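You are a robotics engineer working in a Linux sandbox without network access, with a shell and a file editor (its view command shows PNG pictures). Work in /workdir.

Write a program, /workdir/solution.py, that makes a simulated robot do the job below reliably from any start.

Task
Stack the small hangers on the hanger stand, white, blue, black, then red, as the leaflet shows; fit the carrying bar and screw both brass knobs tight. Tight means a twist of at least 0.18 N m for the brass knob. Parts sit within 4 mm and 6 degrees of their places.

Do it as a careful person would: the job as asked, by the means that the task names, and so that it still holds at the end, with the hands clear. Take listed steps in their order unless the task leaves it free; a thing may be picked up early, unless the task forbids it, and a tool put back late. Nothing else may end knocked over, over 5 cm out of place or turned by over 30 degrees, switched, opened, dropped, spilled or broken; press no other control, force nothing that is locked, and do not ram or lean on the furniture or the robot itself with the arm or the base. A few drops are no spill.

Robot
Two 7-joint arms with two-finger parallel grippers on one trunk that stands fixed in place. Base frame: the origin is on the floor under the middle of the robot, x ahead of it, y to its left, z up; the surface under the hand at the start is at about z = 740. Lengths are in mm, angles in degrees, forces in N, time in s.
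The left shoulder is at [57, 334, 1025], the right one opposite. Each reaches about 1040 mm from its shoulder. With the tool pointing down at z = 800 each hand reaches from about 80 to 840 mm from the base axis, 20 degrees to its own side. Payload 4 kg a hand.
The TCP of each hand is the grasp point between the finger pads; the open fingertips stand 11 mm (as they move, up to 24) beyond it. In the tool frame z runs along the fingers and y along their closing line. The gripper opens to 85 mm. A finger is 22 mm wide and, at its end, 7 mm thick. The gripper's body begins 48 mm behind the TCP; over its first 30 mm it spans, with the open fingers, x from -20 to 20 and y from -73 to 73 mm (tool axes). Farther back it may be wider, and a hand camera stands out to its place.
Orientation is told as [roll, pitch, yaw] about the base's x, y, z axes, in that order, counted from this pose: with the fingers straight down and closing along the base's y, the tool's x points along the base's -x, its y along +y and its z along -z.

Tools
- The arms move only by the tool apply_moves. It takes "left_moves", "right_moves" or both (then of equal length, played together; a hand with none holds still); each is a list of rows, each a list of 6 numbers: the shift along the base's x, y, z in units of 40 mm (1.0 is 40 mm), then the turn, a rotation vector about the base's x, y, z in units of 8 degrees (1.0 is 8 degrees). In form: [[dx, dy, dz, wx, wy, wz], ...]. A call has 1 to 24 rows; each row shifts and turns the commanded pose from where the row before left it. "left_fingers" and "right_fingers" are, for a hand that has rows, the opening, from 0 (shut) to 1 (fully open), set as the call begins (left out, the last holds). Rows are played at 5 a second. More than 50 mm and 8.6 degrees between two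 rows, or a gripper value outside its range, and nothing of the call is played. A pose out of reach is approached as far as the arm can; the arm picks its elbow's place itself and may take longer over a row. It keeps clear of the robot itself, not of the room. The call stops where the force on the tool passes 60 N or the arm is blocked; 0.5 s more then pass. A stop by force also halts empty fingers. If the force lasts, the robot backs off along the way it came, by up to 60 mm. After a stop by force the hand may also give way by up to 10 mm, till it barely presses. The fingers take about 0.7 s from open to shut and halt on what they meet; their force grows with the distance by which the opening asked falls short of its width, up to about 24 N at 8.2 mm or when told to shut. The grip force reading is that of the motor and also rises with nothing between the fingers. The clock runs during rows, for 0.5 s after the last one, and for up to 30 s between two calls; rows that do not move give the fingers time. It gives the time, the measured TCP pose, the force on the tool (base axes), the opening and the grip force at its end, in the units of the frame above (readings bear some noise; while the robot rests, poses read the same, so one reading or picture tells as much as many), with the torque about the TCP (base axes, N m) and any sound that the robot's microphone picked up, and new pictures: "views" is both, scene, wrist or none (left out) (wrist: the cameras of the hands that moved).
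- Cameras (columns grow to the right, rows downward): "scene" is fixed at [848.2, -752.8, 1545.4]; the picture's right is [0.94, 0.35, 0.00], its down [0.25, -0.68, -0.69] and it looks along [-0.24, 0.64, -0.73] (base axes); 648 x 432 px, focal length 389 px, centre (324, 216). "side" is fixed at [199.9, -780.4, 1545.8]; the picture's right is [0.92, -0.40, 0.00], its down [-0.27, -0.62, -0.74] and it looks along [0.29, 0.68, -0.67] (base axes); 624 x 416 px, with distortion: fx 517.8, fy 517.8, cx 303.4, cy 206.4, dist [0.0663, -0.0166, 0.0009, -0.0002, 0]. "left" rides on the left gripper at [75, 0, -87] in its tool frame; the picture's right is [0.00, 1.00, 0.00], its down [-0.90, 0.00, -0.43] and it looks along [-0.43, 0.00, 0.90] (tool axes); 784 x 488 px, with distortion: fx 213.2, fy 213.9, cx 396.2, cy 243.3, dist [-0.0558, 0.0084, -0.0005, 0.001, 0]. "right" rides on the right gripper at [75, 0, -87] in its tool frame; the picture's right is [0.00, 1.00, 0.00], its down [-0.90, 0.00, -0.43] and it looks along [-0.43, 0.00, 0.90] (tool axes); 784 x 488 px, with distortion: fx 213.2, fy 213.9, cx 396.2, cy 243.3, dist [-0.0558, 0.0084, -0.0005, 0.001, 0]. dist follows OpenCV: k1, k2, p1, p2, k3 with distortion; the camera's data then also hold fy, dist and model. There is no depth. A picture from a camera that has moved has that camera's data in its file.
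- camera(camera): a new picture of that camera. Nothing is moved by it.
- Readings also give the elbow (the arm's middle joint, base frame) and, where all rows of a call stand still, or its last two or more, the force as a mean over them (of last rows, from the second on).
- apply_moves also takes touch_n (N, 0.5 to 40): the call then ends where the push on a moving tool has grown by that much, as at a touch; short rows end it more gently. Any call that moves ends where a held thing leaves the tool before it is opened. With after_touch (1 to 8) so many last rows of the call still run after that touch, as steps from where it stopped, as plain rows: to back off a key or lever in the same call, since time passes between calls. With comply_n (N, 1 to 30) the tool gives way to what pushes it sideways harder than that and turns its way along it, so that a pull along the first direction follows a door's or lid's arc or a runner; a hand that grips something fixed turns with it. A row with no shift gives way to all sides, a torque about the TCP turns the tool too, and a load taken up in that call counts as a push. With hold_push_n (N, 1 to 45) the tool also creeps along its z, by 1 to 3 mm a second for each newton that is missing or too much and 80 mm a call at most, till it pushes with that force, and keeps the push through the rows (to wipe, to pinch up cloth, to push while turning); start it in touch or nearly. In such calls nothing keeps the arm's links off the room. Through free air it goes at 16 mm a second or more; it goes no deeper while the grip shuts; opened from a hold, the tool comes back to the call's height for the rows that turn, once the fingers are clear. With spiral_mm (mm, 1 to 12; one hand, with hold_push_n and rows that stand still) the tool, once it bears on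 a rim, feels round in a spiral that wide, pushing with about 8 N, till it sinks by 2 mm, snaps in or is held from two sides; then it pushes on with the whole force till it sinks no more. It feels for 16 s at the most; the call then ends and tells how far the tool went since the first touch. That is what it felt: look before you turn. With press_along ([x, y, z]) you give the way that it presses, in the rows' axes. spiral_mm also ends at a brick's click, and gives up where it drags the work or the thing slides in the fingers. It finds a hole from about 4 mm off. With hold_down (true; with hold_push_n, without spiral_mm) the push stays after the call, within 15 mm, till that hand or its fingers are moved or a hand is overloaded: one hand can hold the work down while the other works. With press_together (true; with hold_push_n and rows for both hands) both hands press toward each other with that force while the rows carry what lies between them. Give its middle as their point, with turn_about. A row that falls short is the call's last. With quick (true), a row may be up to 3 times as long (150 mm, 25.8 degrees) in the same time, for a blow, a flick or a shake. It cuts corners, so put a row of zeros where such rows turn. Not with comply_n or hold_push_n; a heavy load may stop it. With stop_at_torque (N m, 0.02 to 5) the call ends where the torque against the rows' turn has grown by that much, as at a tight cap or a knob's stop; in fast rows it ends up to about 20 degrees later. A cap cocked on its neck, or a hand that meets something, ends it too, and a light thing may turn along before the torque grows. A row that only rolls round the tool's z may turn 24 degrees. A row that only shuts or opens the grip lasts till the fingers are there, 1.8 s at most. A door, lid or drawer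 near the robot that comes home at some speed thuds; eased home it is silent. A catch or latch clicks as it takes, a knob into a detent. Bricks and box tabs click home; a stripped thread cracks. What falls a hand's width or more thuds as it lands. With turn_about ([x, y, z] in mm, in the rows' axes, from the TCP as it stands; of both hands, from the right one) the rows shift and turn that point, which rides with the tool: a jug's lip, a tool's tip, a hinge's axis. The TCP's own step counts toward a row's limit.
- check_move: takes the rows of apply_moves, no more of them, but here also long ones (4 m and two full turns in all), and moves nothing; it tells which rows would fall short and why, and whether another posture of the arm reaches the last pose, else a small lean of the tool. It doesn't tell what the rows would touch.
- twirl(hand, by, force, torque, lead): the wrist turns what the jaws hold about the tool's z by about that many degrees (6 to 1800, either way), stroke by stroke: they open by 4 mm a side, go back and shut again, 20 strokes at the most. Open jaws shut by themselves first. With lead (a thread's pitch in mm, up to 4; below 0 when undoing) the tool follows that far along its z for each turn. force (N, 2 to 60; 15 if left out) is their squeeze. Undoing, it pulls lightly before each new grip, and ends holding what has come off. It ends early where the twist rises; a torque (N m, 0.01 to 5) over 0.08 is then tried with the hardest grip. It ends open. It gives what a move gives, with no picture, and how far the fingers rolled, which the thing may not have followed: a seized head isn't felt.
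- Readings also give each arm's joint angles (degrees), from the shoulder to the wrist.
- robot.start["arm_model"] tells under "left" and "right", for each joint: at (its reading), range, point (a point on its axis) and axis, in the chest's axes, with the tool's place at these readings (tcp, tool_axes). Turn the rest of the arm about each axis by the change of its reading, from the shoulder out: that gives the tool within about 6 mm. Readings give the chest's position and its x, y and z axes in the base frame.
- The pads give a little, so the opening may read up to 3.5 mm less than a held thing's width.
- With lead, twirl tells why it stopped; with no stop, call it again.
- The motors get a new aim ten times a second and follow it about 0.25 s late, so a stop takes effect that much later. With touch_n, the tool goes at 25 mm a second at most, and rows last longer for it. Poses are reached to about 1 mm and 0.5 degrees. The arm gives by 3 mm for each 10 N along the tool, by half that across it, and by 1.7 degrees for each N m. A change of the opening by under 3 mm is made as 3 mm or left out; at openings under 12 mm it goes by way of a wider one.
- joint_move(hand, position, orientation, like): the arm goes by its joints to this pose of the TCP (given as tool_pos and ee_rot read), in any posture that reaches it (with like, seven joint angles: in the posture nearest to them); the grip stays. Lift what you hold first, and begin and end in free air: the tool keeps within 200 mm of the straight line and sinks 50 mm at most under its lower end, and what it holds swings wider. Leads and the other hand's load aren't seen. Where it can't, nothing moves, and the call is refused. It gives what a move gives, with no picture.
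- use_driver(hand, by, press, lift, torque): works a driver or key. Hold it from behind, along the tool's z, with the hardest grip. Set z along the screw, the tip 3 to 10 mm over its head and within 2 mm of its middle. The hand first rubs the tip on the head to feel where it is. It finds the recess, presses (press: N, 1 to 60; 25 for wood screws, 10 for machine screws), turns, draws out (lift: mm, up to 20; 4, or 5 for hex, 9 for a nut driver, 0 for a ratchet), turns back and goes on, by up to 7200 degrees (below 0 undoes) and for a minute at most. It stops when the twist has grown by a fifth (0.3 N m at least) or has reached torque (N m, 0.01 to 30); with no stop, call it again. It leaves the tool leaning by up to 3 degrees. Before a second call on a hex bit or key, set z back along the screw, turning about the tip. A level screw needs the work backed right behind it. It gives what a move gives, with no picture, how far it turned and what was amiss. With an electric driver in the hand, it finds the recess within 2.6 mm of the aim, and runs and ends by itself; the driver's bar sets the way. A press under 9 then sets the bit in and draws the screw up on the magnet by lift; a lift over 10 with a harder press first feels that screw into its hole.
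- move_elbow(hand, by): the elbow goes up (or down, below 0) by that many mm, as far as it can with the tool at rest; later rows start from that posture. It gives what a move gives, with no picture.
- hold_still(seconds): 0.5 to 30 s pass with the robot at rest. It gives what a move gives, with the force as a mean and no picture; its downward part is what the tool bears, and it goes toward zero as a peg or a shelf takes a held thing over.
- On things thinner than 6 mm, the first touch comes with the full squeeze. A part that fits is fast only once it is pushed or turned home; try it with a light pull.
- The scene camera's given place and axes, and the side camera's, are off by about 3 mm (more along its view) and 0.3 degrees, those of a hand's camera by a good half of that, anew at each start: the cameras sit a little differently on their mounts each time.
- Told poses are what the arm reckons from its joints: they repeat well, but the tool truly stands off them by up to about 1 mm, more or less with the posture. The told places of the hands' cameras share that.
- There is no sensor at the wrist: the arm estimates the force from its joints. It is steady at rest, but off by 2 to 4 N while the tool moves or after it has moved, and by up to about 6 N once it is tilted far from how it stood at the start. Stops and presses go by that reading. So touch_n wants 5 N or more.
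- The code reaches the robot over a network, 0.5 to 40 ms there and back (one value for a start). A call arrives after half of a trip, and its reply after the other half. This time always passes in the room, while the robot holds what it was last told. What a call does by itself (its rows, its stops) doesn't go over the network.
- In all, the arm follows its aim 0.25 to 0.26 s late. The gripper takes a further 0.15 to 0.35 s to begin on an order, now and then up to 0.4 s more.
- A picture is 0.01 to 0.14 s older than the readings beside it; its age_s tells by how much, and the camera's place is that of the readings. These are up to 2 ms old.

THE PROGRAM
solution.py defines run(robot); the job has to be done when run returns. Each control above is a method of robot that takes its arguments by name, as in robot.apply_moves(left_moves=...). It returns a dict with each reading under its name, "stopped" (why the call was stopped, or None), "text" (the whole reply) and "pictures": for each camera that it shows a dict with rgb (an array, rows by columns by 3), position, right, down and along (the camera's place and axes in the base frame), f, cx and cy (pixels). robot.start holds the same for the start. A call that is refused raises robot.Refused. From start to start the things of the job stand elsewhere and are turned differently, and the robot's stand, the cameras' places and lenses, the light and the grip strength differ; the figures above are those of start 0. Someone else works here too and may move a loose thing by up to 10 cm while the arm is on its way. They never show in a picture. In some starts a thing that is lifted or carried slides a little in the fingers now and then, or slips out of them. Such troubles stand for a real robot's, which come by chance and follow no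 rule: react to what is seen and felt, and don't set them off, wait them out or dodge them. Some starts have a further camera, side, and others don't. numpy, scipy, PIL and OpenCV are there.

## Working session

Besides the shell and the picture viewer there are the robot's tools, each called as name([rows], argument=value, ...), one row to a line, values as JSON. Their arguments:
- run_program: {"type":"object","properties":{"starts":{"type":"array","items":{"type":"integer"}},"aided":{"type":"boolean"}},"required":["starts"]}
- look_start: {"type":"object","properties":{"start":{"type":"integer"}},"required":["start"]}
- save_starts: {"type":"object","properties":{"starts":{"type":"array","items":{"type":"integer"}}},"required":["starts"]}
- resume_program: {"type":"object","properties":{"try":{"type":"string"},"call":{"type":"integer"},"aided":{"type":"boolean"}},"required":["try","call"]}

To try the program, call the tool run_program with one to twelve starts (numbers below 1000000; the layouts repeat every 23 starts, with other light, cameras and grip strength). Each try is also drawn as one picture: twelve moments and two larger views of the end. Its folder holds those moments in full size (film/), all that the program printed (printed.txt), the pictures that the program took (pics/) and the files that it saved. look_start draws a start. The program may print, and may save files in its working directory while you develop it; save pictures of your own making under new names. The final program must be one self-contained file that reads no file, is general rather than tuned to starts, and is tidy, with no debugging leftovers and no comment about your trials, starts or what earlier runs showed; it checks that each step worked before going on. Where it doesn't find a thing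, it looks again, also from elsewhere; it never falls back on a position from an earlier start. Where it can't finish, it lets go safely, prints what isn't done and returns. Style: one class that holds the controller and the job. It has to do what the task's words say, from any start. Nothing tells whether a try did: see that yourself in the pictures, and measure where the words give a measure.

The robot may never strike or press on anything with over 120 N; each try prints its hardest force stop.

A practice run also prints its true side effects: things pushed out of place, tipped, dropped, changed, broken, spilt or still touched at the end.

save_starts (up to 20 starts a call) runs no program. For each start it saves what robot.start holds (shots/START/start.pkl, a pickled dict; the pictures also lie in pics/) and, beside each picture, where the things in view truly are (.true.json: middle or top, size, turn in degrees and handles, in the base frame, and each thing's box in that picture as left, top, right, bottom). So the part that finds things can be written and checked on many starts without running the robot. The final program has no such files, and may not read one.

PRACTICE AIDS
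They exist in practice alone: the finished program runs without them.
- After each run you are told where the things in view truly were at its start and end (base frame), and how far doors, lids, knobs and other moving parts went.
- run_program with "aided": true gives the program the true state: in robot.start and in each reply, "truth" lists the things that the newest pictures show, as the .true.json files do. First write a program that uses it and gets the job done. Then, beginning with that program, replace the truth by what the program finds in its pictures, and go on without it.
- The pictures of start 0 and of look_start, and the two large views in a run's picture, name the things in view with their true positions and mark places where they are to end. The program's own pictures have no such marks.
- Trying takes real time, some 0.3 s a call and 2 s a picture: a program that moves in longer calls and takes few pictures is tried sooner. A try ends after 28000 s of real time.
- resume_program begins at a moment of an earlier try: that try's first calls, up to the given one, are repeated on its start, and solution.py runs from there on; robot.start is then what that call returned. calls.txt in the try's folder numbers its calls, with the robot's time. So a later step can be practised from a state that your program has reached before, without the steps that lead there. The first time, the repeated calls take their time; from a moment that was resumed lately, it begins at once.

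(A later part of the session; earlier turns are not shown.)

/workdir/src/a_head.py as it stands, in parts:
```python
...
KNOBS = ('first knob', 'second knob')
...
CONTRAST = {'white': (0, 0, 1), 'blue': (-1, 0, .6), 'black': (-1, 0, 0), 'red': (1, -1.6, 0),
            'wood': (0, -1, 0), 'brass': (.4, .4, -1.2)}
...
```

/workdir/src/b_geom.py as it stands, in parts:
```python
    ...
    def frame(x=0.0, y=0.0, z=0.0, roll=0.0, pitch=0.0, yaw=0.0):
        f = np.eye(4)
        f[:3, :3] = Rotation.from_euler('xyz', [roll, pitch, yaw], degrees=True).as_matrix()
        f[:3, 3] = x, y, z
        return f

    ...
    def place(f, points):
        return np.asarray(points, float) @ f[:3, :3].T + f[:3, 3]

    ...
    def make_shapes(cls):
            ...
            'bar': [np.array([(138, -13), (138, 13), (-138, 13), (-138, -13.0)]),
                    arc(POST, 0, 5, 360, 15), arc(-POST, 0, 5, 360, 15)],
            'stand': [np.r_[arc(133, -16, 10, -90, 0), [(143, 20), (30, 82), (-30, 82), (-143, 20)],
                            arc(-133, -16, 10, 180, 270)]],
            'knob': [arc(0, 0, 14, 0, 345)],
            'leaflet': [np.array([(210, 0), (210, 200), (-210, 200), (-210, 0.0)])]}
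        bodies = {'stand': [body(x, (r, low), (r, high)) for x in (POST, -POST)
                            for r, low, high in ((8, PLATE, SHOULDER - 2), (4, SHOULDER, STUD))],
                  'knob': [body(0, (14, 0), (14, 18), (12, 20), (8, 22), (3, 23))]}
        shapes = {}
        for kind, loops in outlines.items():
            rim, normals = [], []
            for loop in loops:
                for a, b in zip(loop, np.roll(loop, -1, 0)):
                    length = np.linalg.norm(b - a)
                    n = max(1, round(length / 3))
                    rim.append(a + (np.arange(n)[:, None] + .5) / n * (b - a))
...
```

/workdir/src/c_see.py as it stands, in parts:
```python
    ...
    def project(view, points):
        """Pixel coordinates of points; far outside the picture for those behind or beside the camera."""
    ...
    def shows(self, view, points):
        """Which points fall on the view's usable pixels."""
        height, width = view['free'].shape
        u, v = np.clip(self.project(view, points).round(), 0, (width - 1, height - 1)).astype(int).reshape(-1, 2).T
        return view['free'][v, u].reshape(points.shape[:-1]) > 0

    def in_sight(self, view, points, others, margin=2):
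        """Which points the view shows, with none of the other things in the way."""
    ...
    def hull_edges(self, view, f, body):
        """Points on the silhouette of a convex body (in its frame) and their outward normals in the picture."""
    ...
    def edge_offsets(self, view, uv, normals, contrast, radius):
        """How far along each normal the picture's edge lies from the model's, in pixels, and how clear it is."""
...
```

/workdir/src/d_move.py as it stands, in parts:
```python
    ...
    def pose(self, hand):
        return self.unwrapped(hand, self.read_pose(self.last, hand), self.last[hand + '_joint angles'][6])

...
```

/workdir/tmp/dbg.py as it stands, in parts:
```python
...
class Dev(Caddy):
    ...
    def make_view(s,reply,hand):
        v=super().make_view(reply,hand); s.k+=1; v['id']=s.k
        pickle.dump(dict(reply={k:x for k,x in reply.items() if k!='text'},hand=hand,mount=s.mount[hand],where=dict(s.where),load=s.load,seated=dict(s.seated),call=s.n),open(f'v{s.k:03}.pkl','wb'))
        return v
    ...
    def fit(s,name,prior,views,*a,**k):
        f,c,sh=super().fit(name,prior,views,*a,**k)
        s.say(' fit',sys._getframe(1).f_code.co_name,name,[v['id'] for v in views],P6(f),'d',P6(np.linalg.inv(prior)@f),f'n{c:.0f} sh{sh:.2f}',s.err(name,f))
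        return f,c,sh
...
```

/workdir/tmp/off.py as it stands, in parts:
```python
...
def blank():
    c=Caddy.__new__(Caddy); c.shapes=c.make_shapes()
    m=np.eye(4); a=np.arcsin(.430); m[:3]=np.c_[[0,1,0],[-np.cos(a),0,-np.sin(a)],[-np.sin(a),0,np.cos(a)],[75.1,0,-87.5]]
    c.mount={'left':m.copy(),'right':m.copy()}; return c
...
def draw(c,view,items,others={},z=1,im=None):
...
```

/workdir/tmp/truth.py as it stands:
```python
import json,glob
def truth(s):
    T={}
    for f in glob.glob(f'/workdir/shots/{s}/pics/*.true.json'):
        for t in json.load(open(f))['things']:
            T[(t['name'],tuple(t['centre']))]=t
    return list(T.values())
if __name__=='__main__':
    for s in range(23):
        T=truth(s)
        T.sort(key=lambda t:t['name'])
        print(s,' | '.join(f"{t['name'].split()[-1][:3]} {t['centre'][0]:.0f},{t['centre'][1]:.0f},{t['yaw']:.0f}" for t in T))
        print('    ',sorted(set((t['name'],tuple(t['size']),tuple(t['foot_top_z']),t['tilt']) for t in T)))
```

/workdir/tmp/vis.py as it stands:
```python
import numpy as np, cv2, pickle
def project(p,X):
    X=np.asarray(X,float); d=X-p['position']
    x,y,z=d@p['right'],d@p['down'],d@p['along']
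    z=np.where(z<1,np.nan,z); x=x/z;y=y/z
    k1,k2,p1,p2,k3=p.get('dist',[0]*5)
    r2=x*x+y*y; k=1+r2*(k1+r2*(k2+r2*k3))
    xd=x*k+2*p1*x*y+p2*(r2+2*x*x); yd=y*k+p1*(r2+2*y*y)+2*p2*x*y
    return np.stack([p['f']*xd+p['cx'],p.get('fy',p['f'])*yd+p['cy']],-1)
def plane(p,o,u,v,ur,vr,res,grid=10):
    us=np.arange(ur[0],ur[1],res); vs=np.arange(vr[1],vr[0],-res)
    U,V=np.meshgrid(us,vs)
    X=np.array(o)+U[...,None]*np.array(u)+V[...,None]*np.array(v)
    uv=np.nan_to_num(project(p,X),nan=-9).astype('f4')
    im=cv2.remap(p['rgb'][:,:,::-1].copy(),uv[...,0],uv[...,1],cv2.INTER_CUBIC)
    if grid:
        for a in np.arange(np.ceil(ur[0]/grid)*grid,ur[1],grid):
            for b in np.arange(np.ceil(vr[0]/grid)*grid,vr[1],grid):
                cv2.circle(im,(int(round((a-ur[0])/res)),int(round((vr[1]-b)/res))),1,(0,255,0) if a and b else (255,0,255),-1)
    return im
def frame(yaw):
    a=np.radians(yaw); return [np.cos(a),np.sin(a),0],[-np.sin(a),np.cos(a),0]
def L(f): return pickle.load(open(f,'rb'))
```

View /workdir/start0/pics/000_scene.png

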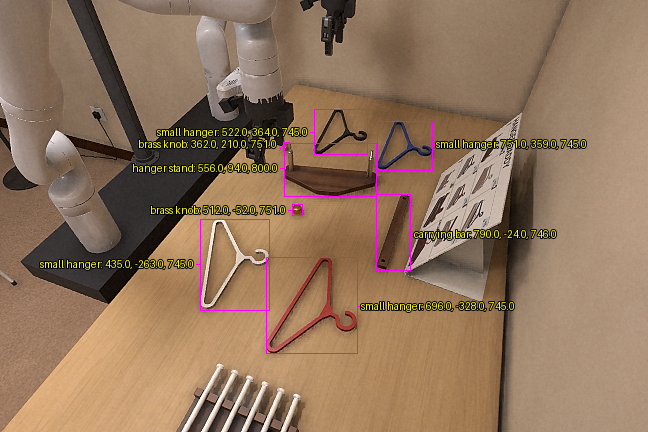

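```bash
cd /workdir; cat > tmp/pv.py <<'E'
# usage: pv.py run id [id..] [--crop] : overlays of pickled views
exec(open('/workdir/tmp/off.py').read())
import pickle
def loadv(run,i):
    d=pickle.load(open(f'/workdir/runs/{run}/v{i:03}.pkl','rb'))
    c=blank(); c.mount[d['hand']]=d['mount']; c.where=d['where']; c.seated=d['seated']; c.load=d['load']; c.wall=700
    v=c.make_view(d['reply'],d['hand'])
    return c,v,d
if __name__=='__main__':
    run=sys.argv[1]; ims=[]
    for i in sys.argv[2:]:
        c,v,d=loadv(run,int(i))
        im=d['reply']['pictures'][d['hand']]['rgb'][:,:,::-1].copy()
        ims.append(im)
    n=len(ims); 
    if n%2: ims.append(ims[0]*0)
    cv2.imwrite('/workdir/tmp/a.png',np.vstack([np.hstack(ims[i:i+2]) for i in range(0,len(ims),2)]))
E
python3 tmp/pv.py 014_start9 44 45 46 47
```

```text
(no output)
```

View /workdir/tmp/a.png

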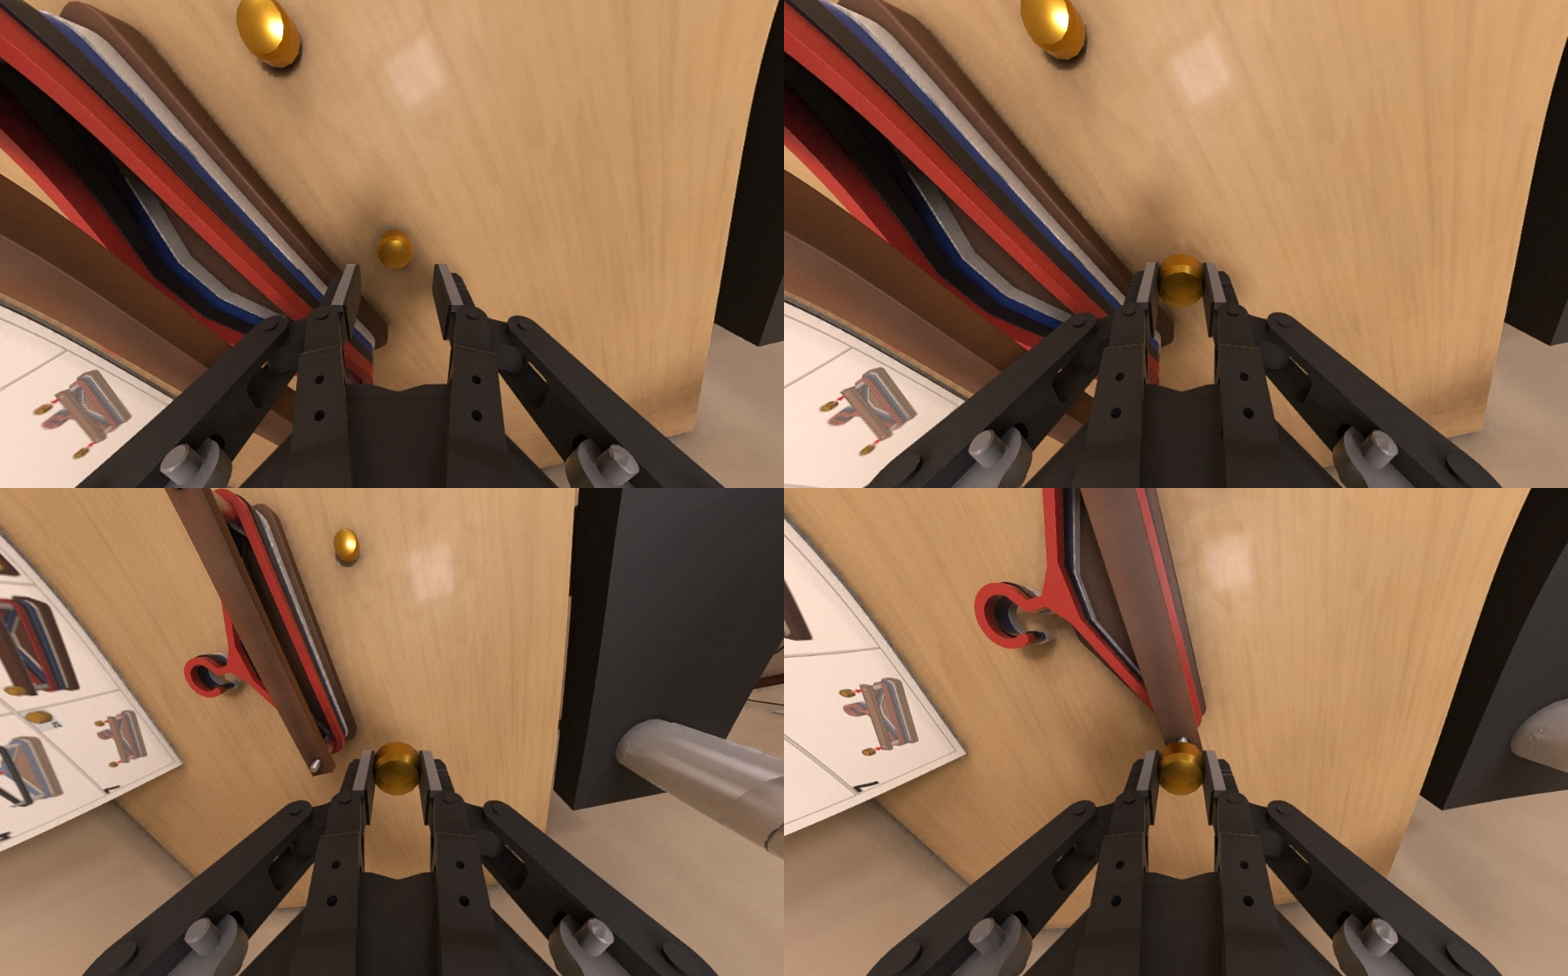

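```bash
cd /workdir; cat > tmp/t8.py <<'E'
__name__='x'
exec(open('/workdir/tmp/pv.py').read())
def crop(c,v,d,items,centre,r=32,z=8):
    raw=cv2.resize(d['reply']['pictures'][d['hand']]['rgb'][:,:,::-1].copy(),None,fx=z,fy=z,interpolation=cv2.INTER_CUBIC)
    im=draw(c,v,items,{},z,raw.copy())
    u,w=np.int32(c.project(v,np.array([centre]))[0]); u=int(np.clip(u,r,784-r)); w=int(np.clip(w,r,488-r))
    return np.vstack([raw[(w-r)*z:(w+r)*z,(u-r)*z:(u+r)*z],im[(w-r)*z:(w+r)*z,(u-r)*z:(u+r)*z]])
out=[]
for i in (44,45):
    c,v,d=loadv('014_start9',i)
    T=[t for t in d['reply']['truth'] if t['name']=='brass knob']
    for t in T:
        print(i,t)
        f=c.frame(*t['centre'])@c.frame(z=-11)
        out.append(crop(c,v,d,{'first knob':f},t['centre'],40,5))
cv2.imwrite('tmp/a.png',np.hstack(out))
E
python3 tmp/t8.py
```

```text
44 {'name': 'brass knob', 'centre': [468.0, -30.0, 751.0], 'size': [28.0, 28.0, 23.0], 'yaw': 54.0, 'tilt': 0, 'foot_top_z': [740.0, 763.0]}
44 {'name': 'brass knob', 'centre': [475.0, 118.0, 751.0], 'size': [28.0, 28.0, 23.0], 'yaw': -13.0, 'tilt': 0, 'foot_top_z': [740.0, 763.0]}
45 {'name': 'brass knob', 'centre': [468.0, -30.0, 751.0], 'size': [28.0, 28.0, 23.0], 'yaw': 54.0, 'tilt': 0, 'foot_top_z': [740.0, 763.0]}
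45 {'name': 'brass knob', 'centre': [475.0, 118.0, 796.0], 'size': [28.0, 28.0, 23.0], 'yaw': -13.0, 'tilt': 0, 'foot_top_z': [785.0, 808.0]}
```

View /workdir/tmp/a.png

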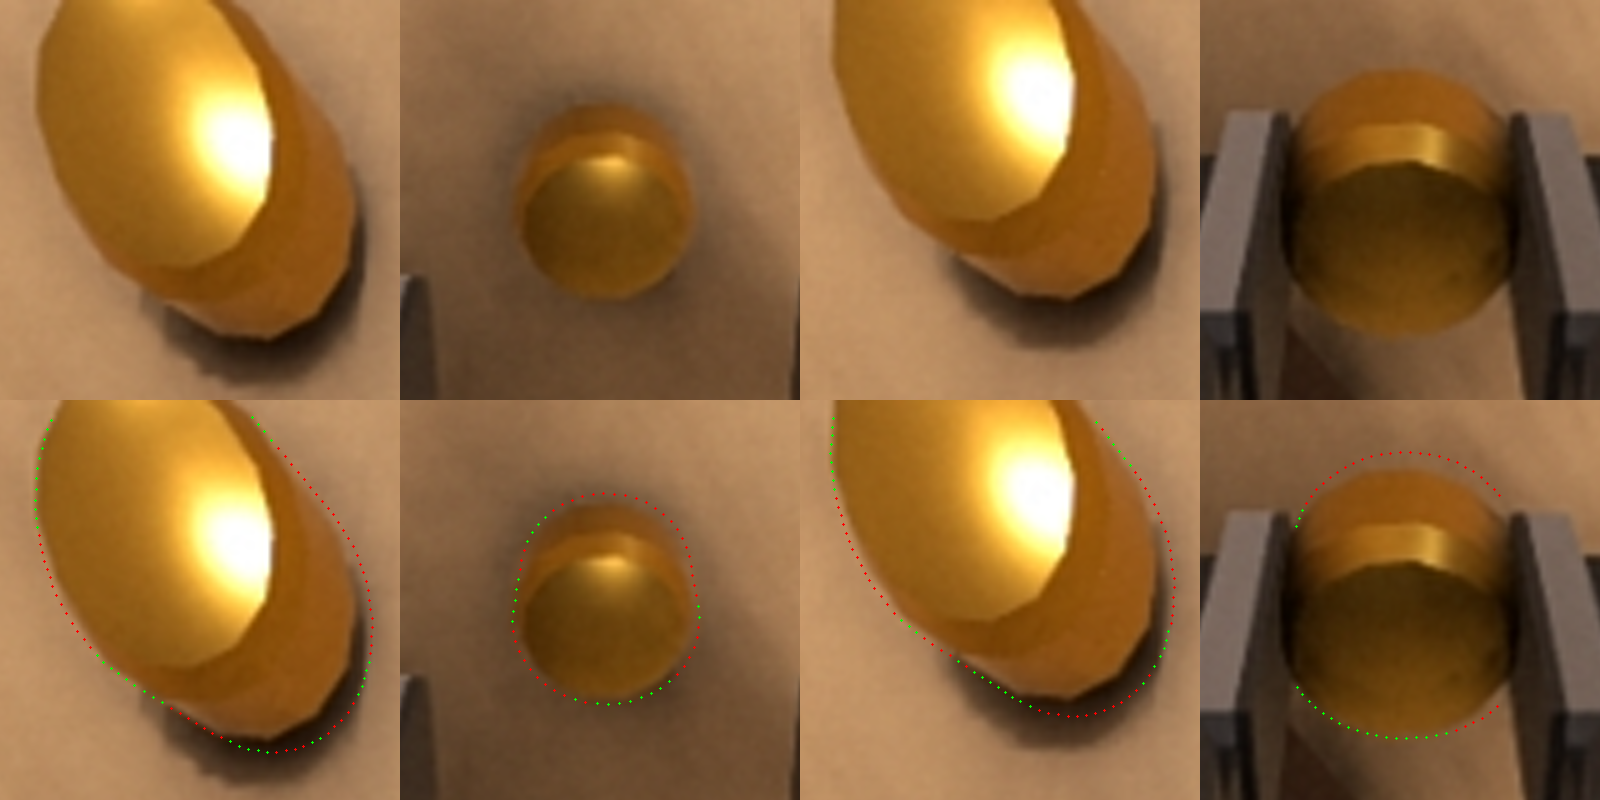

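```bash
cd /workdir; cat > tmp/t9.py <<'E'
__name__='x'
exec(open('/workdir/tmp/pv.py').read())
from scipy.optimize import least_squares
def body(prof):
    a=np.radians(np.arange(0,360,15)); return np.concatenate([np.c_[r*np.cos(a),r*np.sin(a),np.full(24,z)] for r,z in prof])
def prof(p): return [(p[0],0),(14*p[5],p[1]),(p[2],p[3]),(p[2]*.6,p[3]+(p[4]-p[3])*.64),(1,p[4])]
V=[]
for i in range(9,54):
    c,v,d=loadv('014_start9',i)
    for t in d['reply']['truth']:
        if t['name']!='brass knob': continue
        f=c.frame(*t['centre'])@c.frame(z=-11)
        dist=np.linalg.norm(v['frame'][:3,3]-t['centre'])
        others={k:g for k,g in d['where'].items() if k not in KNOBS}
        if d['load'] and d['load'][0] not in KNOBS: others[d['load'][0]]=v['tool']@d['load'][1]
        pts=c.place(f,body([(14,0),(14,20)]))
        sight=c.in_sight(v,pts,others).mean()
        if dist<260 and sight>.6: V.append((i,c,v,d,f,others)); print(i,t['centre'],round(dist),sight)
pickle.dump([(i,f) for i,c,v,d,f,o in V],open('tmp/kv.pkl','wb'))
p=np.array([11.5,10,12,20,23,1.]); X=np.zeros((len(V),2))
for it,rad in enumerate((4,3,2,2,1.5,1.5,1.5)):
    obs=[]
    for j,(i,c,v,d,f,others) in enumerate(V):
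        g=c.frame(*X[j])@f; B=body(prof(p))
        pts,nr=c.hull_edges(v,g,B); keep=c.in_sight(v,c.place(g,pts),others); pts,nr=pts[keep],nr[keep]
        uv=c.project(v,c.place(g,pts)); o,w=c.edge_offsets(v,uv,nr,np.tile(np.float32(CONTRAST['brass']),(len(uv),1)),rad)
        obs.append((uv+o[:,None]*nr,nr,w))
    def res(q):
        B=body(prof(q[:6])); r=[]
        for j,(i,c,v,d,f,others) in enumerate(V):
            uv=c.project(v,c.place(c.frame(*q[6+2*j:8+2*j])@f,B)); e,nr,w=obs[j]
            r.append(((uv@nr.T).max(0)-(e*nr).sum(1))*np.sqrt(w)); r.append(q[6+2*j:8+2*j]/1.5)
        return np.concatenate(r)
    s=least_squares(res,np.r_[p,X.ravel()],loss='cauchy',f_scale=.5); p=s.x[:6]; X=s.x[6:].reshape(-1,2)
    print(rad,p,np.median(np.abs(s.fun)))
print(X)
E
python3 tmp/t9.py
```

```text
12 [475.0, 118.0, 751.0] 243 1.0
13 [475.0, 118.0, 751.0] 188 1.0
14 [475.0, 118.0, 751.0] 139 1.0
15 [475.0, 118.0, 751.0] 202 1.0
19 [468.0, -30.0, 751.0] 244 1.0
20 [468.0, -30.0, 751.0] 192 1.0
20 [475.0, 118.0, 751.0] 234 0.8958333333333334
21 [468.0, -30.0, 751.0] 152 1.0
22 [468.0, -30.0, 751.0] 204 1.0
26 [468.0, -30.0, 751.0] 245 1.0
27 [468.0, -30.0, 751.0] 192 1.0
27 [475.0, 118.0, 751.0] 234 0.8541666666666666
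28 [468.0, -30.0, 751.0] 162 1.0
29 [468.0, -30.0, 751.0] 206 1.0
33 [475.0, 118.0, 751.0] 243 1.0
34 [475.0, 118.0, 751.0] 188 1.0
35 [475.0, 118.0, 751.0] 166 1.0
36 [475.0, 118.0, 751.0] 207 1.0
40 [475.0, 118.0, 751.0] 232 1.0
41 [475.0, 118.0, 751.0] 206 1.0
42 [475.0, 118.0, 751.0] 197 1.0
43 [475.0, 118.0, 751.0] 234 1.0
44 [468.0, -30.0, 751.0] 172 0.8541666666666666
44 [475.0, 118.0, 751.0] 166 1.0
45 [468.0, -30.0, 751.0] 172 0.8125
45 [475.0, 118.0, 796.0] 125 0.6666666666666666
46 [449.0, 139.0, 944.0] 125 0.6666666666666666
47 [552.0, 176.0, 883.0] 125 0.6666666666666666
48 [450.0, 136.0, 943.0] 125 0.6666666666666666
49 [552.0, 176.0, 884.0] 125 0.6666666666666666
50 [450.0, 137.0, 943.0] 125 0.625
51 [552.0, 175.0, 884.0] 125 0.625
52 [450.0, 136.0, 944.0] 125 0.625
53 [552.0, 175.0, 884.0] 124 0.625
4 [12.26 12.7  13.11 17.41 27.51  0.97] 0.3296088358201814
3 [12.55 14.69 12.09 18.59 27.18  0.99] 0.27151816005154217
2 [12.53 14.51 11.99 18.79 27.18  0.99] 0.24822354665428747
2 [12.61 14.43 12.01 18.64 27.07  0.99] 0.24777863081133777
1.5 [12.49 14.5  11.92 18.92 27.24  0.99] 0.2408524219549122
1.5 [12.56 14.38 11.94 18.77 27.12  0.99] 0.2354166916211966
1.5 [12.46 14.45 11.94 18.91 27.26  0.99] 0.2336661591806326
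[[-0.26 -0.46]
 [-0.78 -0.8 ]
 [-1.16 -1.14]
 [-0.79 -0.9 ]
 [ 0.2  -0.88]
 [-0.74 -0.87]
 [-0.09 -0.42]
 [-1.55 -0.4 ]
 [-0.67 -0.77]
 [-0.08 -0.96]
 [-0.71 -0.7 ]
 [-0.3   0.04]
 [-0.91 -0.71]
 [-0.6  -0.88]
 [-0.83 -0.63]
 [-0.46 -0.63]
 [-0.53 -0.7 ]
 [-0.39 -0.5 ]
 [-1.   -0.2 ]
 [-1.44 -0.81]
 [-1.37 -1.25]
 [-0.93 -0.12]
 [ 0.47 -1.47]
 [ 0.37 -0.3 ]
 [ 0.26 -1.8 ]
 [ 1.05  0.23]
 [ 0.56  0.4 ]
 [ 0.76  0.31]
 [ 0.07  0.6 ]
 [ 0.76  0.52]
 [ 0.33  0.61]
 [ 0.68  0.94]
 [ 0.28 -0.13]
 [ 0.48  0.56]]
```

```bash
cd /workdir; sed -i "s/'knob': \[body(0, (14, 0), (14, 18), (12, 20), (8, 22), (3, 23))\]/'knob': [body(0, (12.4, 0), (13.9, 14), (12, 19), (7, 22), (1, 23))]/" src/b_geom.py; grep -n "'knob': \[body" src/b_geom.py
cat > tmp/t8.py <<'E'
__name__='x'
exec(open('/workdir/tmp/pv.py').read())
def crop(c,v,d,items,centre,r=32,z=8,rings=()):
    raw=cv2.resize(d['reply']['pictures'][d['hand']]['rgb'][:,:,::-1].copy(),None,fx=z,fy=z,interpolation=cv2.INTER_CUBIC)
    im=draw(c,v,items,{},z,raw.copy())
    for f in items.values():
      for rr,zz in rings:
        a=np.radians(np.arange(0,360,12)); 
        for q in c.project(v,c.place(f,np.c_[rr*np.cos(a),rr*np.sin(a),a*0+zz])): cv2.circle(im,tuple(np.int32((q+.5)*z)),1,(255,200,0),-1)
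    u,w=np.int32(c.project(v,np.array([centre]))[0]); u=int(np.clip(u,r,784-r)); w=int(np.clip(w,r,488-r))
    return im[(w-r)*z:(w+r)*z,(u-r)*z:(u+r)*z]
out=[]
for i in (44,45,14,21,28,46,42):
    c,v,d=loadv('014_start9',i)
    T=[t for t in d['reply']['truth'] if t['name']=='brass knob']
    for t in T:
        if np.linalg.norm(v['frame'][:3,3]-t['centre'])>200: continue
        f=c.frame(*t['centre'])@c.frame(z=-11)
        c.where={}
        g,n,sh=c.fit('first knob',f,[v],(8,8,.5,.1,.1,.1)); print(i,pose(np.linalg.inv(f)@g),n,sh)
        out.append(crop(c,v,d,{'first knob':g},t['centre'],40,5,[(13.9,14),(12,19)]))
out=(out+[out[0]*0]*8)[:8]
cv2.imwrite('tmp/a.png',np.vstack([np.hstack(out[:4]),np.hstack(out[4:])]))
E
python3 tmp/t8.py
```

```text
68:                  'knob': [body(0, (12.4, 0), (13.9, 14), (12, 19), (7, 22), (1, 23))]}
44 [ 0.49 -1.33 -0.   -0.    0.    0.  ] 75.49183015468496 0.8482228107267973
44 [ 0.33 -0.37 -0.03  0.    0.   -0.  ] 60.57573322595921 0.9770279552574066
45 [ 0.34 -1.66 -0.02 -0.   -0.    0.  ] 62.06262452347078 0.8060081106944257
45 [ 0.93  0.17  0.07 -0.    0.    0.  ] 51.62146319237978 0.8603577198729963
14 [-1.06 -1.1  -0.04 -0.    0.    0.  ] 76.82173431105406 0.8350188512071093
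21 [-1.42 -0.38  0.02 -0.    0.   -0.  ] 91.1094573564031 0.9020738352119119
28 [-0.8  -0.66 -0.01 -0.    0.    0.  ] 82.25132133369567 0.9139035703743963
46 [ 0.54  0.29  0.05 -0.    0.    0.  ] 52.39440994048563 0.8589247531227152
42 [ 0.46  1.    0.    0.   -0.   -0.  ] 45.42888767753489 0.7098263699614826
```

View /workdir/tmp/a.png

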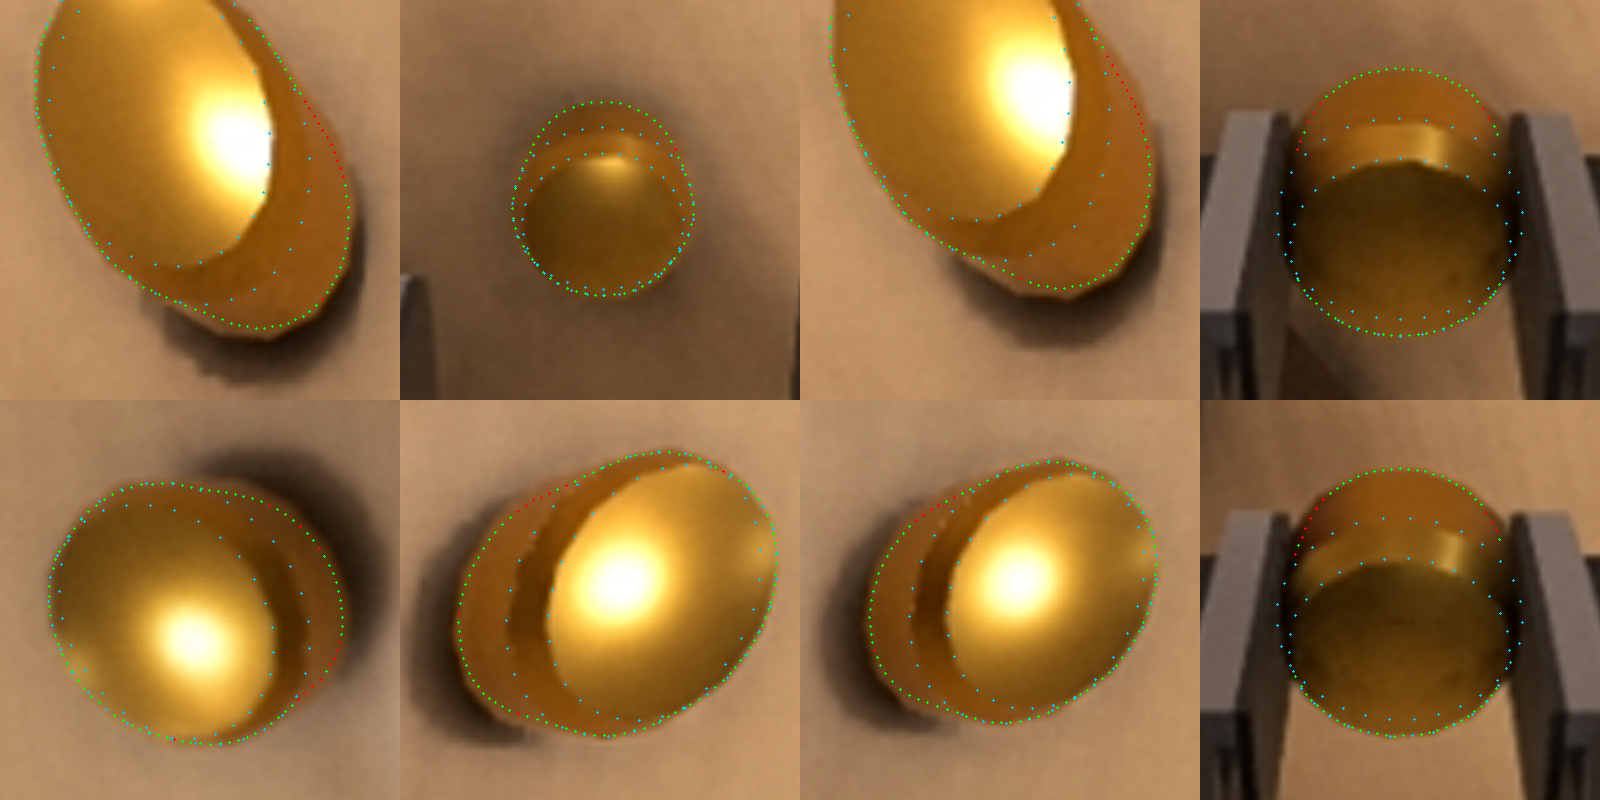

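```bash
cd /workdir; python3 - <<'E'
s=open('tmp/t9.py').read()
s=s.replace("def prof(p): return [(p[0],0),(14*p[5],p[1]),(p[2],p[3]),(p[2]*.6,p[3]+(p[4]-p[3])*.64),(1,p[4])]","def prof(p): return [(p[0],p[4]),(14*p[5],p[1]),(p[2],p[3]),(p[2]*.6,p[3]+(23-p[3])*.7),(1,23)]")
s=s.replace("p=np.array([11.5,10,12,20,23,1.])","p=np.array([13.7,14,12,19,2,.99])").replace("(4,3,2,2,1.5,1.5,1.5)","(2,2,1.5,1.5,1.5)")
s=s.replace("; print(i,t['centre'],round(dist),sight)","").replace("print(X)","print(X.mean(0),X[-8:].mean(0))")
s=s.replace("""        obs.append((uv+o[:,None]*nr,nr,w))""","""        R=body([(p[2],p[3])]); pts,nr2=c.hull_edges(v,g,R); eye=(v['frame'][:3,3]-g[:3,3])[:2]; keep=c.in_sight(v,c.place(g,pts),others)&(pts[:,:2]@eye/np.linalg.norm(eye)>4); pts,nr2=pts[keep],nr2[keep]
        uv2=c.project(v,c.place(g,pts)); o2,w2=c.edge_offsets(v,uv2,nr2,np.zeros((len(uv2),3),np.float32),rad)
        obs.append((uv+o[:,None]*nr,nr,w,uv2+o2[:,None]*nr2,nr2,w2))""")
s=s.replace("e,nr,w=obs[j]","e,nr,w,e2,nr2,w2=obs[j]; r.append(((uv[48:72]@nr2.T).max(0)-(e2*nr2).sum(1))*np.sqrt(w2))")
open('tmp/t9.py','w').write(s)
E
python3 tmp/t9.py
```

```text
2 [13.35 15.88 11.85 19.7   0.55  0.97] 0.2689572578231507
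2 [13.04 16.06 11.85 19.83 -0.    0.97] 0.24180385953351902
1.5 [12.89 15.99 11.84 19.98  0.01  0.98] 0.23216318876468733
1.5 [12.82 15.89 11.84 20.07  0.08  0.98] 0.2292534432547916
1.5 [12.84 15.79 11.83 20.09  0.41  0.98] 0.2290150369744417
[-0.05 -0.47] [ 0.19 -0.32]
```

```bash
cd /workdir; sed -i "s/'knob': \[body(0, (12.4, 0), (13.9, 14), (12, 19), (7, 22), (1, 23))\]/'knob': [body(0, (12.9, 0), (13.8, 15.3), (11.9, 19.7), (7, 22), (1, 23))]/" src/b_geom.py; grep '^\[' runs/014_start9/log.txt | grep -E '^\[(1[3-9]|2[0-9]|3[0-3]|14[3-9]|15[0-9]|16[0-4]) ' | grep '\]    \.' | cut -c1-170; head -c 1500 runs/014_start9/calls.txt; cat runs/014_start9/printed.txt | head
```

```text
[13 t26]    . apply_moves right 24 [ 608.6 -301.3  810.3    0.3   -0.1   72.4] F [ 0.4 -0.4  0.2] Tz 0.01 gap 28.5 0.1 q7 -106.2 -111 el [ 362.9 -303.9 1314.9]   
[14 t27]    . apply_moves right 1 [ 608.5 -301.5  810.7    0.2   -0.1   72.5] F [ 0.2 -0.3  0.1] Tz 0.02 gap 28.5 0.0 q7 -106.2 -111 el [ 362.9 -303.9 1314.9]   
[15 t28]    . apply_moves right 2 [ 608.1 -303.5  791.3   -0.2    0.1   71.9] F [0.5 0.  0.6] Tz 0.02 gap 28.5 0.1 q7 -106.5 -112 el [ 370. -302. 1307.]   
[16 t29]    . apply_moves right 2 [ 608.9 -303.4  791.9    0.1   -0.1   72.4] F [-0.1  1.   0.1] Tz -0.01 gap 28.5 0.1 q7 -105.9 -111 el [ 371.1 -304.1 1307. ]   
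[17 t30]    . apply_moves right 2 [ 607.9 -304.3  791.1    0.1   -0.1   72.4] F [-0.1 -0.9 -0.1] Tz -0.07 gap 28.5 0.0 q7 -105.8 -111 el [ 371.1 -304.1 1307. ]   
[18 t31]    . apply_moves right 2 [ 608.8 -303.2  792.4    0.    -0.1   71.9] F [ 0.   0.3 -0.4] Tz -0.04 gap 28.5 0.1 q7 -106.3 -111 el [ 370.9 -302.9 1307. ]   
[19 t32]    . apply_moves right 2 [ 608.1 -303.1  791.    -0.3    0.1   72.3] F [ 0.  -0.8 -0.6] Tz -0.06 gap 28.5 0.0 q7 -106.2 -111 el [ 369.9 -301.9 1308. ]   
[20 t34]    . apply_moves right 8 [ 607.7 -303.8  765.9   -0.2    0.1   72.2] F [ 0.7 -0.3  0.2] Tz -0.04 gap 28.5 0.0 q7 -105.8 -111 el [ 382.  -301.1 1293.9]   
[21 t36]    . apply_moves right 5 [ 607.9 -304.1  765.9    0.3   -0.1   72.2] F [-0.6 -0.3 -0.2] Tz -0.02 gap 6.7 33.7 q7 -105.5 -111 el [ 383.  -303.  1292.8]   
[22 t37]    . apply_moves right 5 [ 607.9 -304.   811.1    0.2   -0.1   72.2] F [-0.2 -0.9 -0.3] Tz -0.12 gap 6.7 33.8 q7 -105.6 -111 el [ 362.  -303.1 1315.8]   
[23 t38]    . apply_moves right 1 [ 608.1 -304.   810.7    0.2   -0.1   72.2] F [-0.4 -0.9 -0.5] Tz -0.14 gap 6.7 33.8 q7 -105.6 -111 el [ 363.  -302.9 1316. ]   
[24 t44]    . apply_moves right 24 [634.3 -11.7 951.9   0.2  -1.1 -96.5] F [ 0.4 -1.2 -1. ] Tz -0.15 gap 6.7 33.8 q7 43.7 54 el [ 396.  -211.1 1249. ]   
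[25 t45]    . apply_moves right 2 [635.5   1.2 957.8   0.1  -0.8 -88.5] F [-0.5 -0.4 -1. ] Tz -0.09 gap 6.7 33.5 q7 51.9 61 el [ 398. -199. 1239.]   
[26 t46]    . apply_moves right 1 [635.3   1.4 958.3   0.1  -0.8 -88.5] F [-0.4 -0.6 -0.9] Tz -0.1 gap 6.7 33.6 q7 51.9 61 el [ 396.9 -199.  1240. ]   
[27 t48]    . apply_moves right 6 [542.7  57.6 898.6   0.2  -1.  -88. ] F [ 0.4 -0.9 -1.7] Tz -0.02 gap 6.7 33.3 q7 36.0 52 el [ 372.8 -196.  1271. ]   
[28 t49]    . apply_moves right 1 [542.9  57.4 898.1   0.2  -1.  -88. ] F [ 0.4 -0.9 -1.6] Tz -0.03 gap 6.7 33.7 q7 36.0 52 el [ 374.1 -194.9 1271. ]   
[29 t51]    . apply_moves right 2 [542.9  57.4 898.2   0.2  -1.  -88. ] F [ 0.6 -0.8 -1.7] Tz -0.02 gap 6.7 33.5 q7 36.0 52 el [ 374.1 -194.9 1271. ]   
[30 t52]    . apply_moves right 2 [542.5  57.4 898.    0.5  -0.6 -88.5] F [ 0.8 -0.5 -1.2] Tz -0.02 gap 6.7 33.6 q7 35.3 52 el [ 372.9 -197.9 1273.2]   
[31 t52]    . apply_moves right 2 [542.6  57.7 898.    0.1  -1.  -88. ] F [ 0.1  0.1 -1.8] Tz -0.04 gap 6.7 34.3 q7 36.0 52 el [ 374.1 -195.  1270.8]   
[32 t53]    . apply_moves right 2 [542.4  57.3 897.7   0.4  -0.6 -88.5] F [-0.1 -0.8 -1.8] Tz 0.02 gap 6.7 33.8 q7 35.4 52 el [ 373.2 -198.  1273. ]   
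[33 t57]    . apply_moves right 16 [542.6  57.5 840.7   0.4  -1.4 -88.4] F [ 0.8 -0.6 -0.2] Tz 0.01 gap 6.7 33.5 q7 33.8 51 el [ 385.1 -188.9 1251.8]   
[143 t242]    . apply_moves left 24 [484.7 114.1 858.4   0.1  -3.3  91.2] F [ 2.   0.2 -1.1] Tz 0.0 gap 44.0 0.0 q7 38.9 58 el [ 321.1  290.  1352. ]   
[144 t244]    . apply_moves left 6 [473.2 117.  812.8   0.4   0.   59.8] F [ 1.4  0.1 -1.2] Tz 0.03 gap 44.0 0.1 q7 63.8 93 el [ 350.   316.1 1330.1]   
[145 t245]    . apply_moves left 1 [473.4 117.3 813.1   0.4   0.   59.9] F [ 1.2  0.1 -1.2] Tz 0.06 gap 44.0 0.1 q7 63.8 93 el [ 350.1  317.1 1329.9]   
[146 t246]    . apply_moves left 2 [475.7 119.5 793.   -0.2   0.2  59.9] F [ 1.5  1.4 -0.7] Tz 0.0 gap 44.0 0.1 q7 62.8 93 el [ 358.1  314.  1320.8]   
[147 t247]    . apply_moves left 2 [476.4 118.8 792.5  -0.2   0.2  59.9] F [ 1.3  1.1 -1.6] Tz -0.04 gap 44.0 0.1 q7 62.8 93 el [ 359.1  312.9 1321. ]   
[148 t248]    . apply_moves left 2 [476.4 119.6 792.6   0.2  -0.4  59.9] F [ 1.2  0.2 -1.7] Tz 0.12 gap 44.0 0.0 q7 62.4 92 el [ 358.9  310.1 1320. ]   
[149 t248]    . apply_moves left 2 [476.8 119.1 794.   -0.2   0.2  59.9] F [ 2.2  0.2 -1.4] Tz 0.05 gap 44.0 0.2 q7 63.0 93 el [ 357.9  314.  1320.9]   
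[150 t249]    . apply_moves left 2 [475.7 119.4 792.4   0.1  -0.2  60.3] F [ 2.7 -0.5 -1.6] Tz 0.16 gap 44.0 0.1 q7 62.2 92 el [ 358.1  311.  1321.1]   
[151 t251]    . apply_moves left 8 [476.4 118.9 767.3   0.2  -0.2  59.8] F [2.5 1.  1. ] Tz 0.08 gap 44.0 0.1 q7 61.1 93 el [ 371.   303.  1306.9]   
[152 t253]    . apply_moves left 5 [476.5 118.9 767.5   0.1  -0.2  59.8] F [2.4 1.  1. ] Tz 0.08 gap 27.5 33.6 q7 61.1 93 el [ 371.   303.  1306.9]   
[153 t255]    . apply_moves left 5 [476.7 119.2 812.7   0.1  -0.2  59.8] F [ 2.8  0.3 -3.2] Tz -0.02 gap 27.5 33.9 q7 64.0 93 el [ 349.1  316.1 1330.1]   
[154 t256]    . apply_moves left 1 [476.5 119.2 812.3   0.2  -0.2  59.8] F [ 2.7  0.2 -3.3] Tz -0.03 gap 27.5 33.9 q7 64.0 93 el [ 349.8  316.1 1330.1]   
[155 t258]    . apply_moves left 7 [449.7 140.8 960.6  -0.4   0.   76.8] F [ 2.8 -0.1 -2.5] Tz -0.05 gap 27.5 33.6 q7 59.3 77 el [ 246.   344.1 1402. ]   
[156 t258]    . apply_moves left 1 [449.6 140.6 960.2  -0.4   0.   76.7] F [ 2.8 -0.1 -2.6] Tz -0.05 gap 27.5 33.8 q7 59.3 77 el [ 247.   344.  1401.9]   
[157 t261]    . apply_moves left 6 [553.1 177.7 898.9   0.2   0.1  77.2] F [ 0.9  1.3 -1.5] Tz 0.01 gap 27.5 33.6 q7 65.3 85 el [ 332.8  356.1 1344. ]   
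[158 t261]    . apply_moves left 1 [552.8 177.4 899.1   0.2   0.1  77.2] F [ 0.8  1.3 -1.5] Tz 0.02 gap 27.5 33.4 q7 65.3 85 el [ 332.8  355.  1343.9]   
[159 t263]    . apply_moves left 2 [552.1 175.2 900.   -0.1  -0.3  77.7] F [ 2.7  0.3 -2.4] Tz -0.02 gap 27.5 33.9 q7 64.2 84 el [ 331.1  351.9 1346. ]   
[160 t264]    . apply_moves left 2 [550.6 175.2 899.9  -0.1  -0.3  77.2] F [ 2.9  0.2 -2.5] Tz 0.01 gap 27.5 33.9 q7 64.6 85 el [ 331.   352.9 1346. ]   
[161 t264]    . apply_moves left 2 [551.6 175.8 899.4   0.2   0.1  77.2] F [ 2.3  0.  -2.4] Tz 0.03 gap 27.5 33.9 q7 65.1 85 el [ 332.   355.  1344.9]   
[162 t265]    . apply_moves left 2 [551.1 175.9 900.5  -0.1  -0.3  77.7] F [ 1.2 -0.1 -2.5] Tz 0.06 gap 27.5 33.6 q7 64.3 84 el [ 331.1  352.9 1346. ]   
[163 t267]    . apply_moves left 7 [551.7 175.8 888.5   0.   -0.3  77.2] F [1.9 0.2 1. ] Tz 0.21 gap 27.5 33.5 q7 64.3 85 el [ 336.1  352.1 1341.9] stopped in row 6 (left
[164 t268]    . apply_moves left 2 [552.2 175.3 903.   -0.1  -0.3  77.2] F [ 1.7  0.9 -3.8] Tz -0.04 gap 27.5 34.2 q7 64.9 85 el [ 329.9  352.9 1347. ]   
1 1.4 s apply_moves
2 2.1 s apply_moves
3 4.1 s apply_moves
4 4.8 s apply_moves
5 7.9 s apply_moves
6 8.7 s move_elbow
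7 10.3 s apply_moves
8 11.0 s apply_moves
9 12.9 s apply_moves
10 13.7 s apply_moves
11 16.8 s apply_moves
12 17.6 s move_elbow
13 25.9 s apply_moves
14 26.7 s apply_moves
15 28.0 s apply_moves
16 28.9 s apply_moves
17 29.8 s apply_moves
18 30.7 s apply_moves
19 31.6 s apply_moves
20 33.7 s apply_moves
21 35.8 s apply_moves
22 37.3 s apply_moves
23 38.0 s apply_moves
24 44.0 s apply_moves
25 44.9 s apply_moves
26 45.7 s apply_moves
27 48.3 s apply_moves
28 49.0 s apply_moves
29 50.7 s apply_moves
30 51.6 s apply_moves
31 52.5 s apply_moves
32 53.4 s apply_moves
33 57.1 s apply_moves
34 57.9 s apply_moves
35 62.1 s apply_moves
36 62.8 s apply_moves
37 65.5 s apply_moves
38 67.2 s apply_moves
39 67.9 s apply_moves
40 71.4 s apply_moves
41 72.2 s move_elbow
42 75.5 s apply_moves
43 76.2 s apply_moves
44 77.5 s apply_moves
45 78.4 s apply_moves
46 79.3 s apply_moves
47 80.2 s apply_moves
48 81.2 s apply_moves
49 83.3 s apply_moves
50 85.2 s apply_moves
51 86.7 s apply_moves
52 87.4 s apply_moves
53 91.1 s apply_moves
54 91.8 s apply_moves
55 94.3 s apply_moves
56 95.0 s apply_moves
57 99.6 s apply_moves
58 100.3 s apply_moves
59 104.0 s apply_moves
60 104.7 s apply_moves
61 107.3 s apply_moves
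62 108.8 s apply_moves
63 109.5 s apply_moves
64 115.1 s apply_moves
65 116.4 s apply_moves
66 117.2 s apply_moves
67 118.5 s apply_moves
68 119.4 s apply_moves
69 121.5 s EXC RuntimeError('the first knob does not go on its stud')
seated 5 wall 676.0 elbow gap 264 cpu 27
```

```bash
cd /workdir; cat > tmp/t8.py <<'E'
__name__='x'
exec(open('/workdir/tmp/pv.py').read())
out=[]
def crop(c,v,d,items,centre,r=32,z=8,others={}):
    raw=cv2.resize(d['reply']['pictures'][d['hand']]['rgb'][:,:,::-1].copy(),None,fx=z,fy=z,interpolation=cv2.INTER_CUBIC)
    im=draw(c,v,items,others,z,raw.copy())
    u,w=np.int32(c.project(v,np.array([centre]))[0]); u=int(np.clip(u,r,784-r)); w=int(np.clip(w,r,488-r))
    return im[(w-r)*z:(w+r)*z,(u-r)*z:(u+r)*z]
for i in (46,47,43,42,36,29):
    c,v,d=loadv('014_start9',i)
    t=[t for t in d['reply']['truth'] if t['name']=='hanger stand'][0]
    f=c.frame(*t['centre'][:2],740,yaw=t['yaw'])@c.frame(0,-28)
    for p in (1,-1):
        q=c.place(f,(p*122,0,112))
        if c.shows(v,q[None])[0]: print(i,p); out.append(crop(c,v,d,{'stand':f},q,25,8,{k:g for k,g in d['where'].items() if k in d['seated']}))
out=(out+[out[0]*0]*8)[:8]
cv2.imwrite('tmp/a.png',np.vstack([np.hstack(out[:4]),np.hstack(out[4:])]))
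E
python3 tmp/t8.py
```

```text
46 -1
47 -1
43 1
43 -1
42 1
42 -1
```

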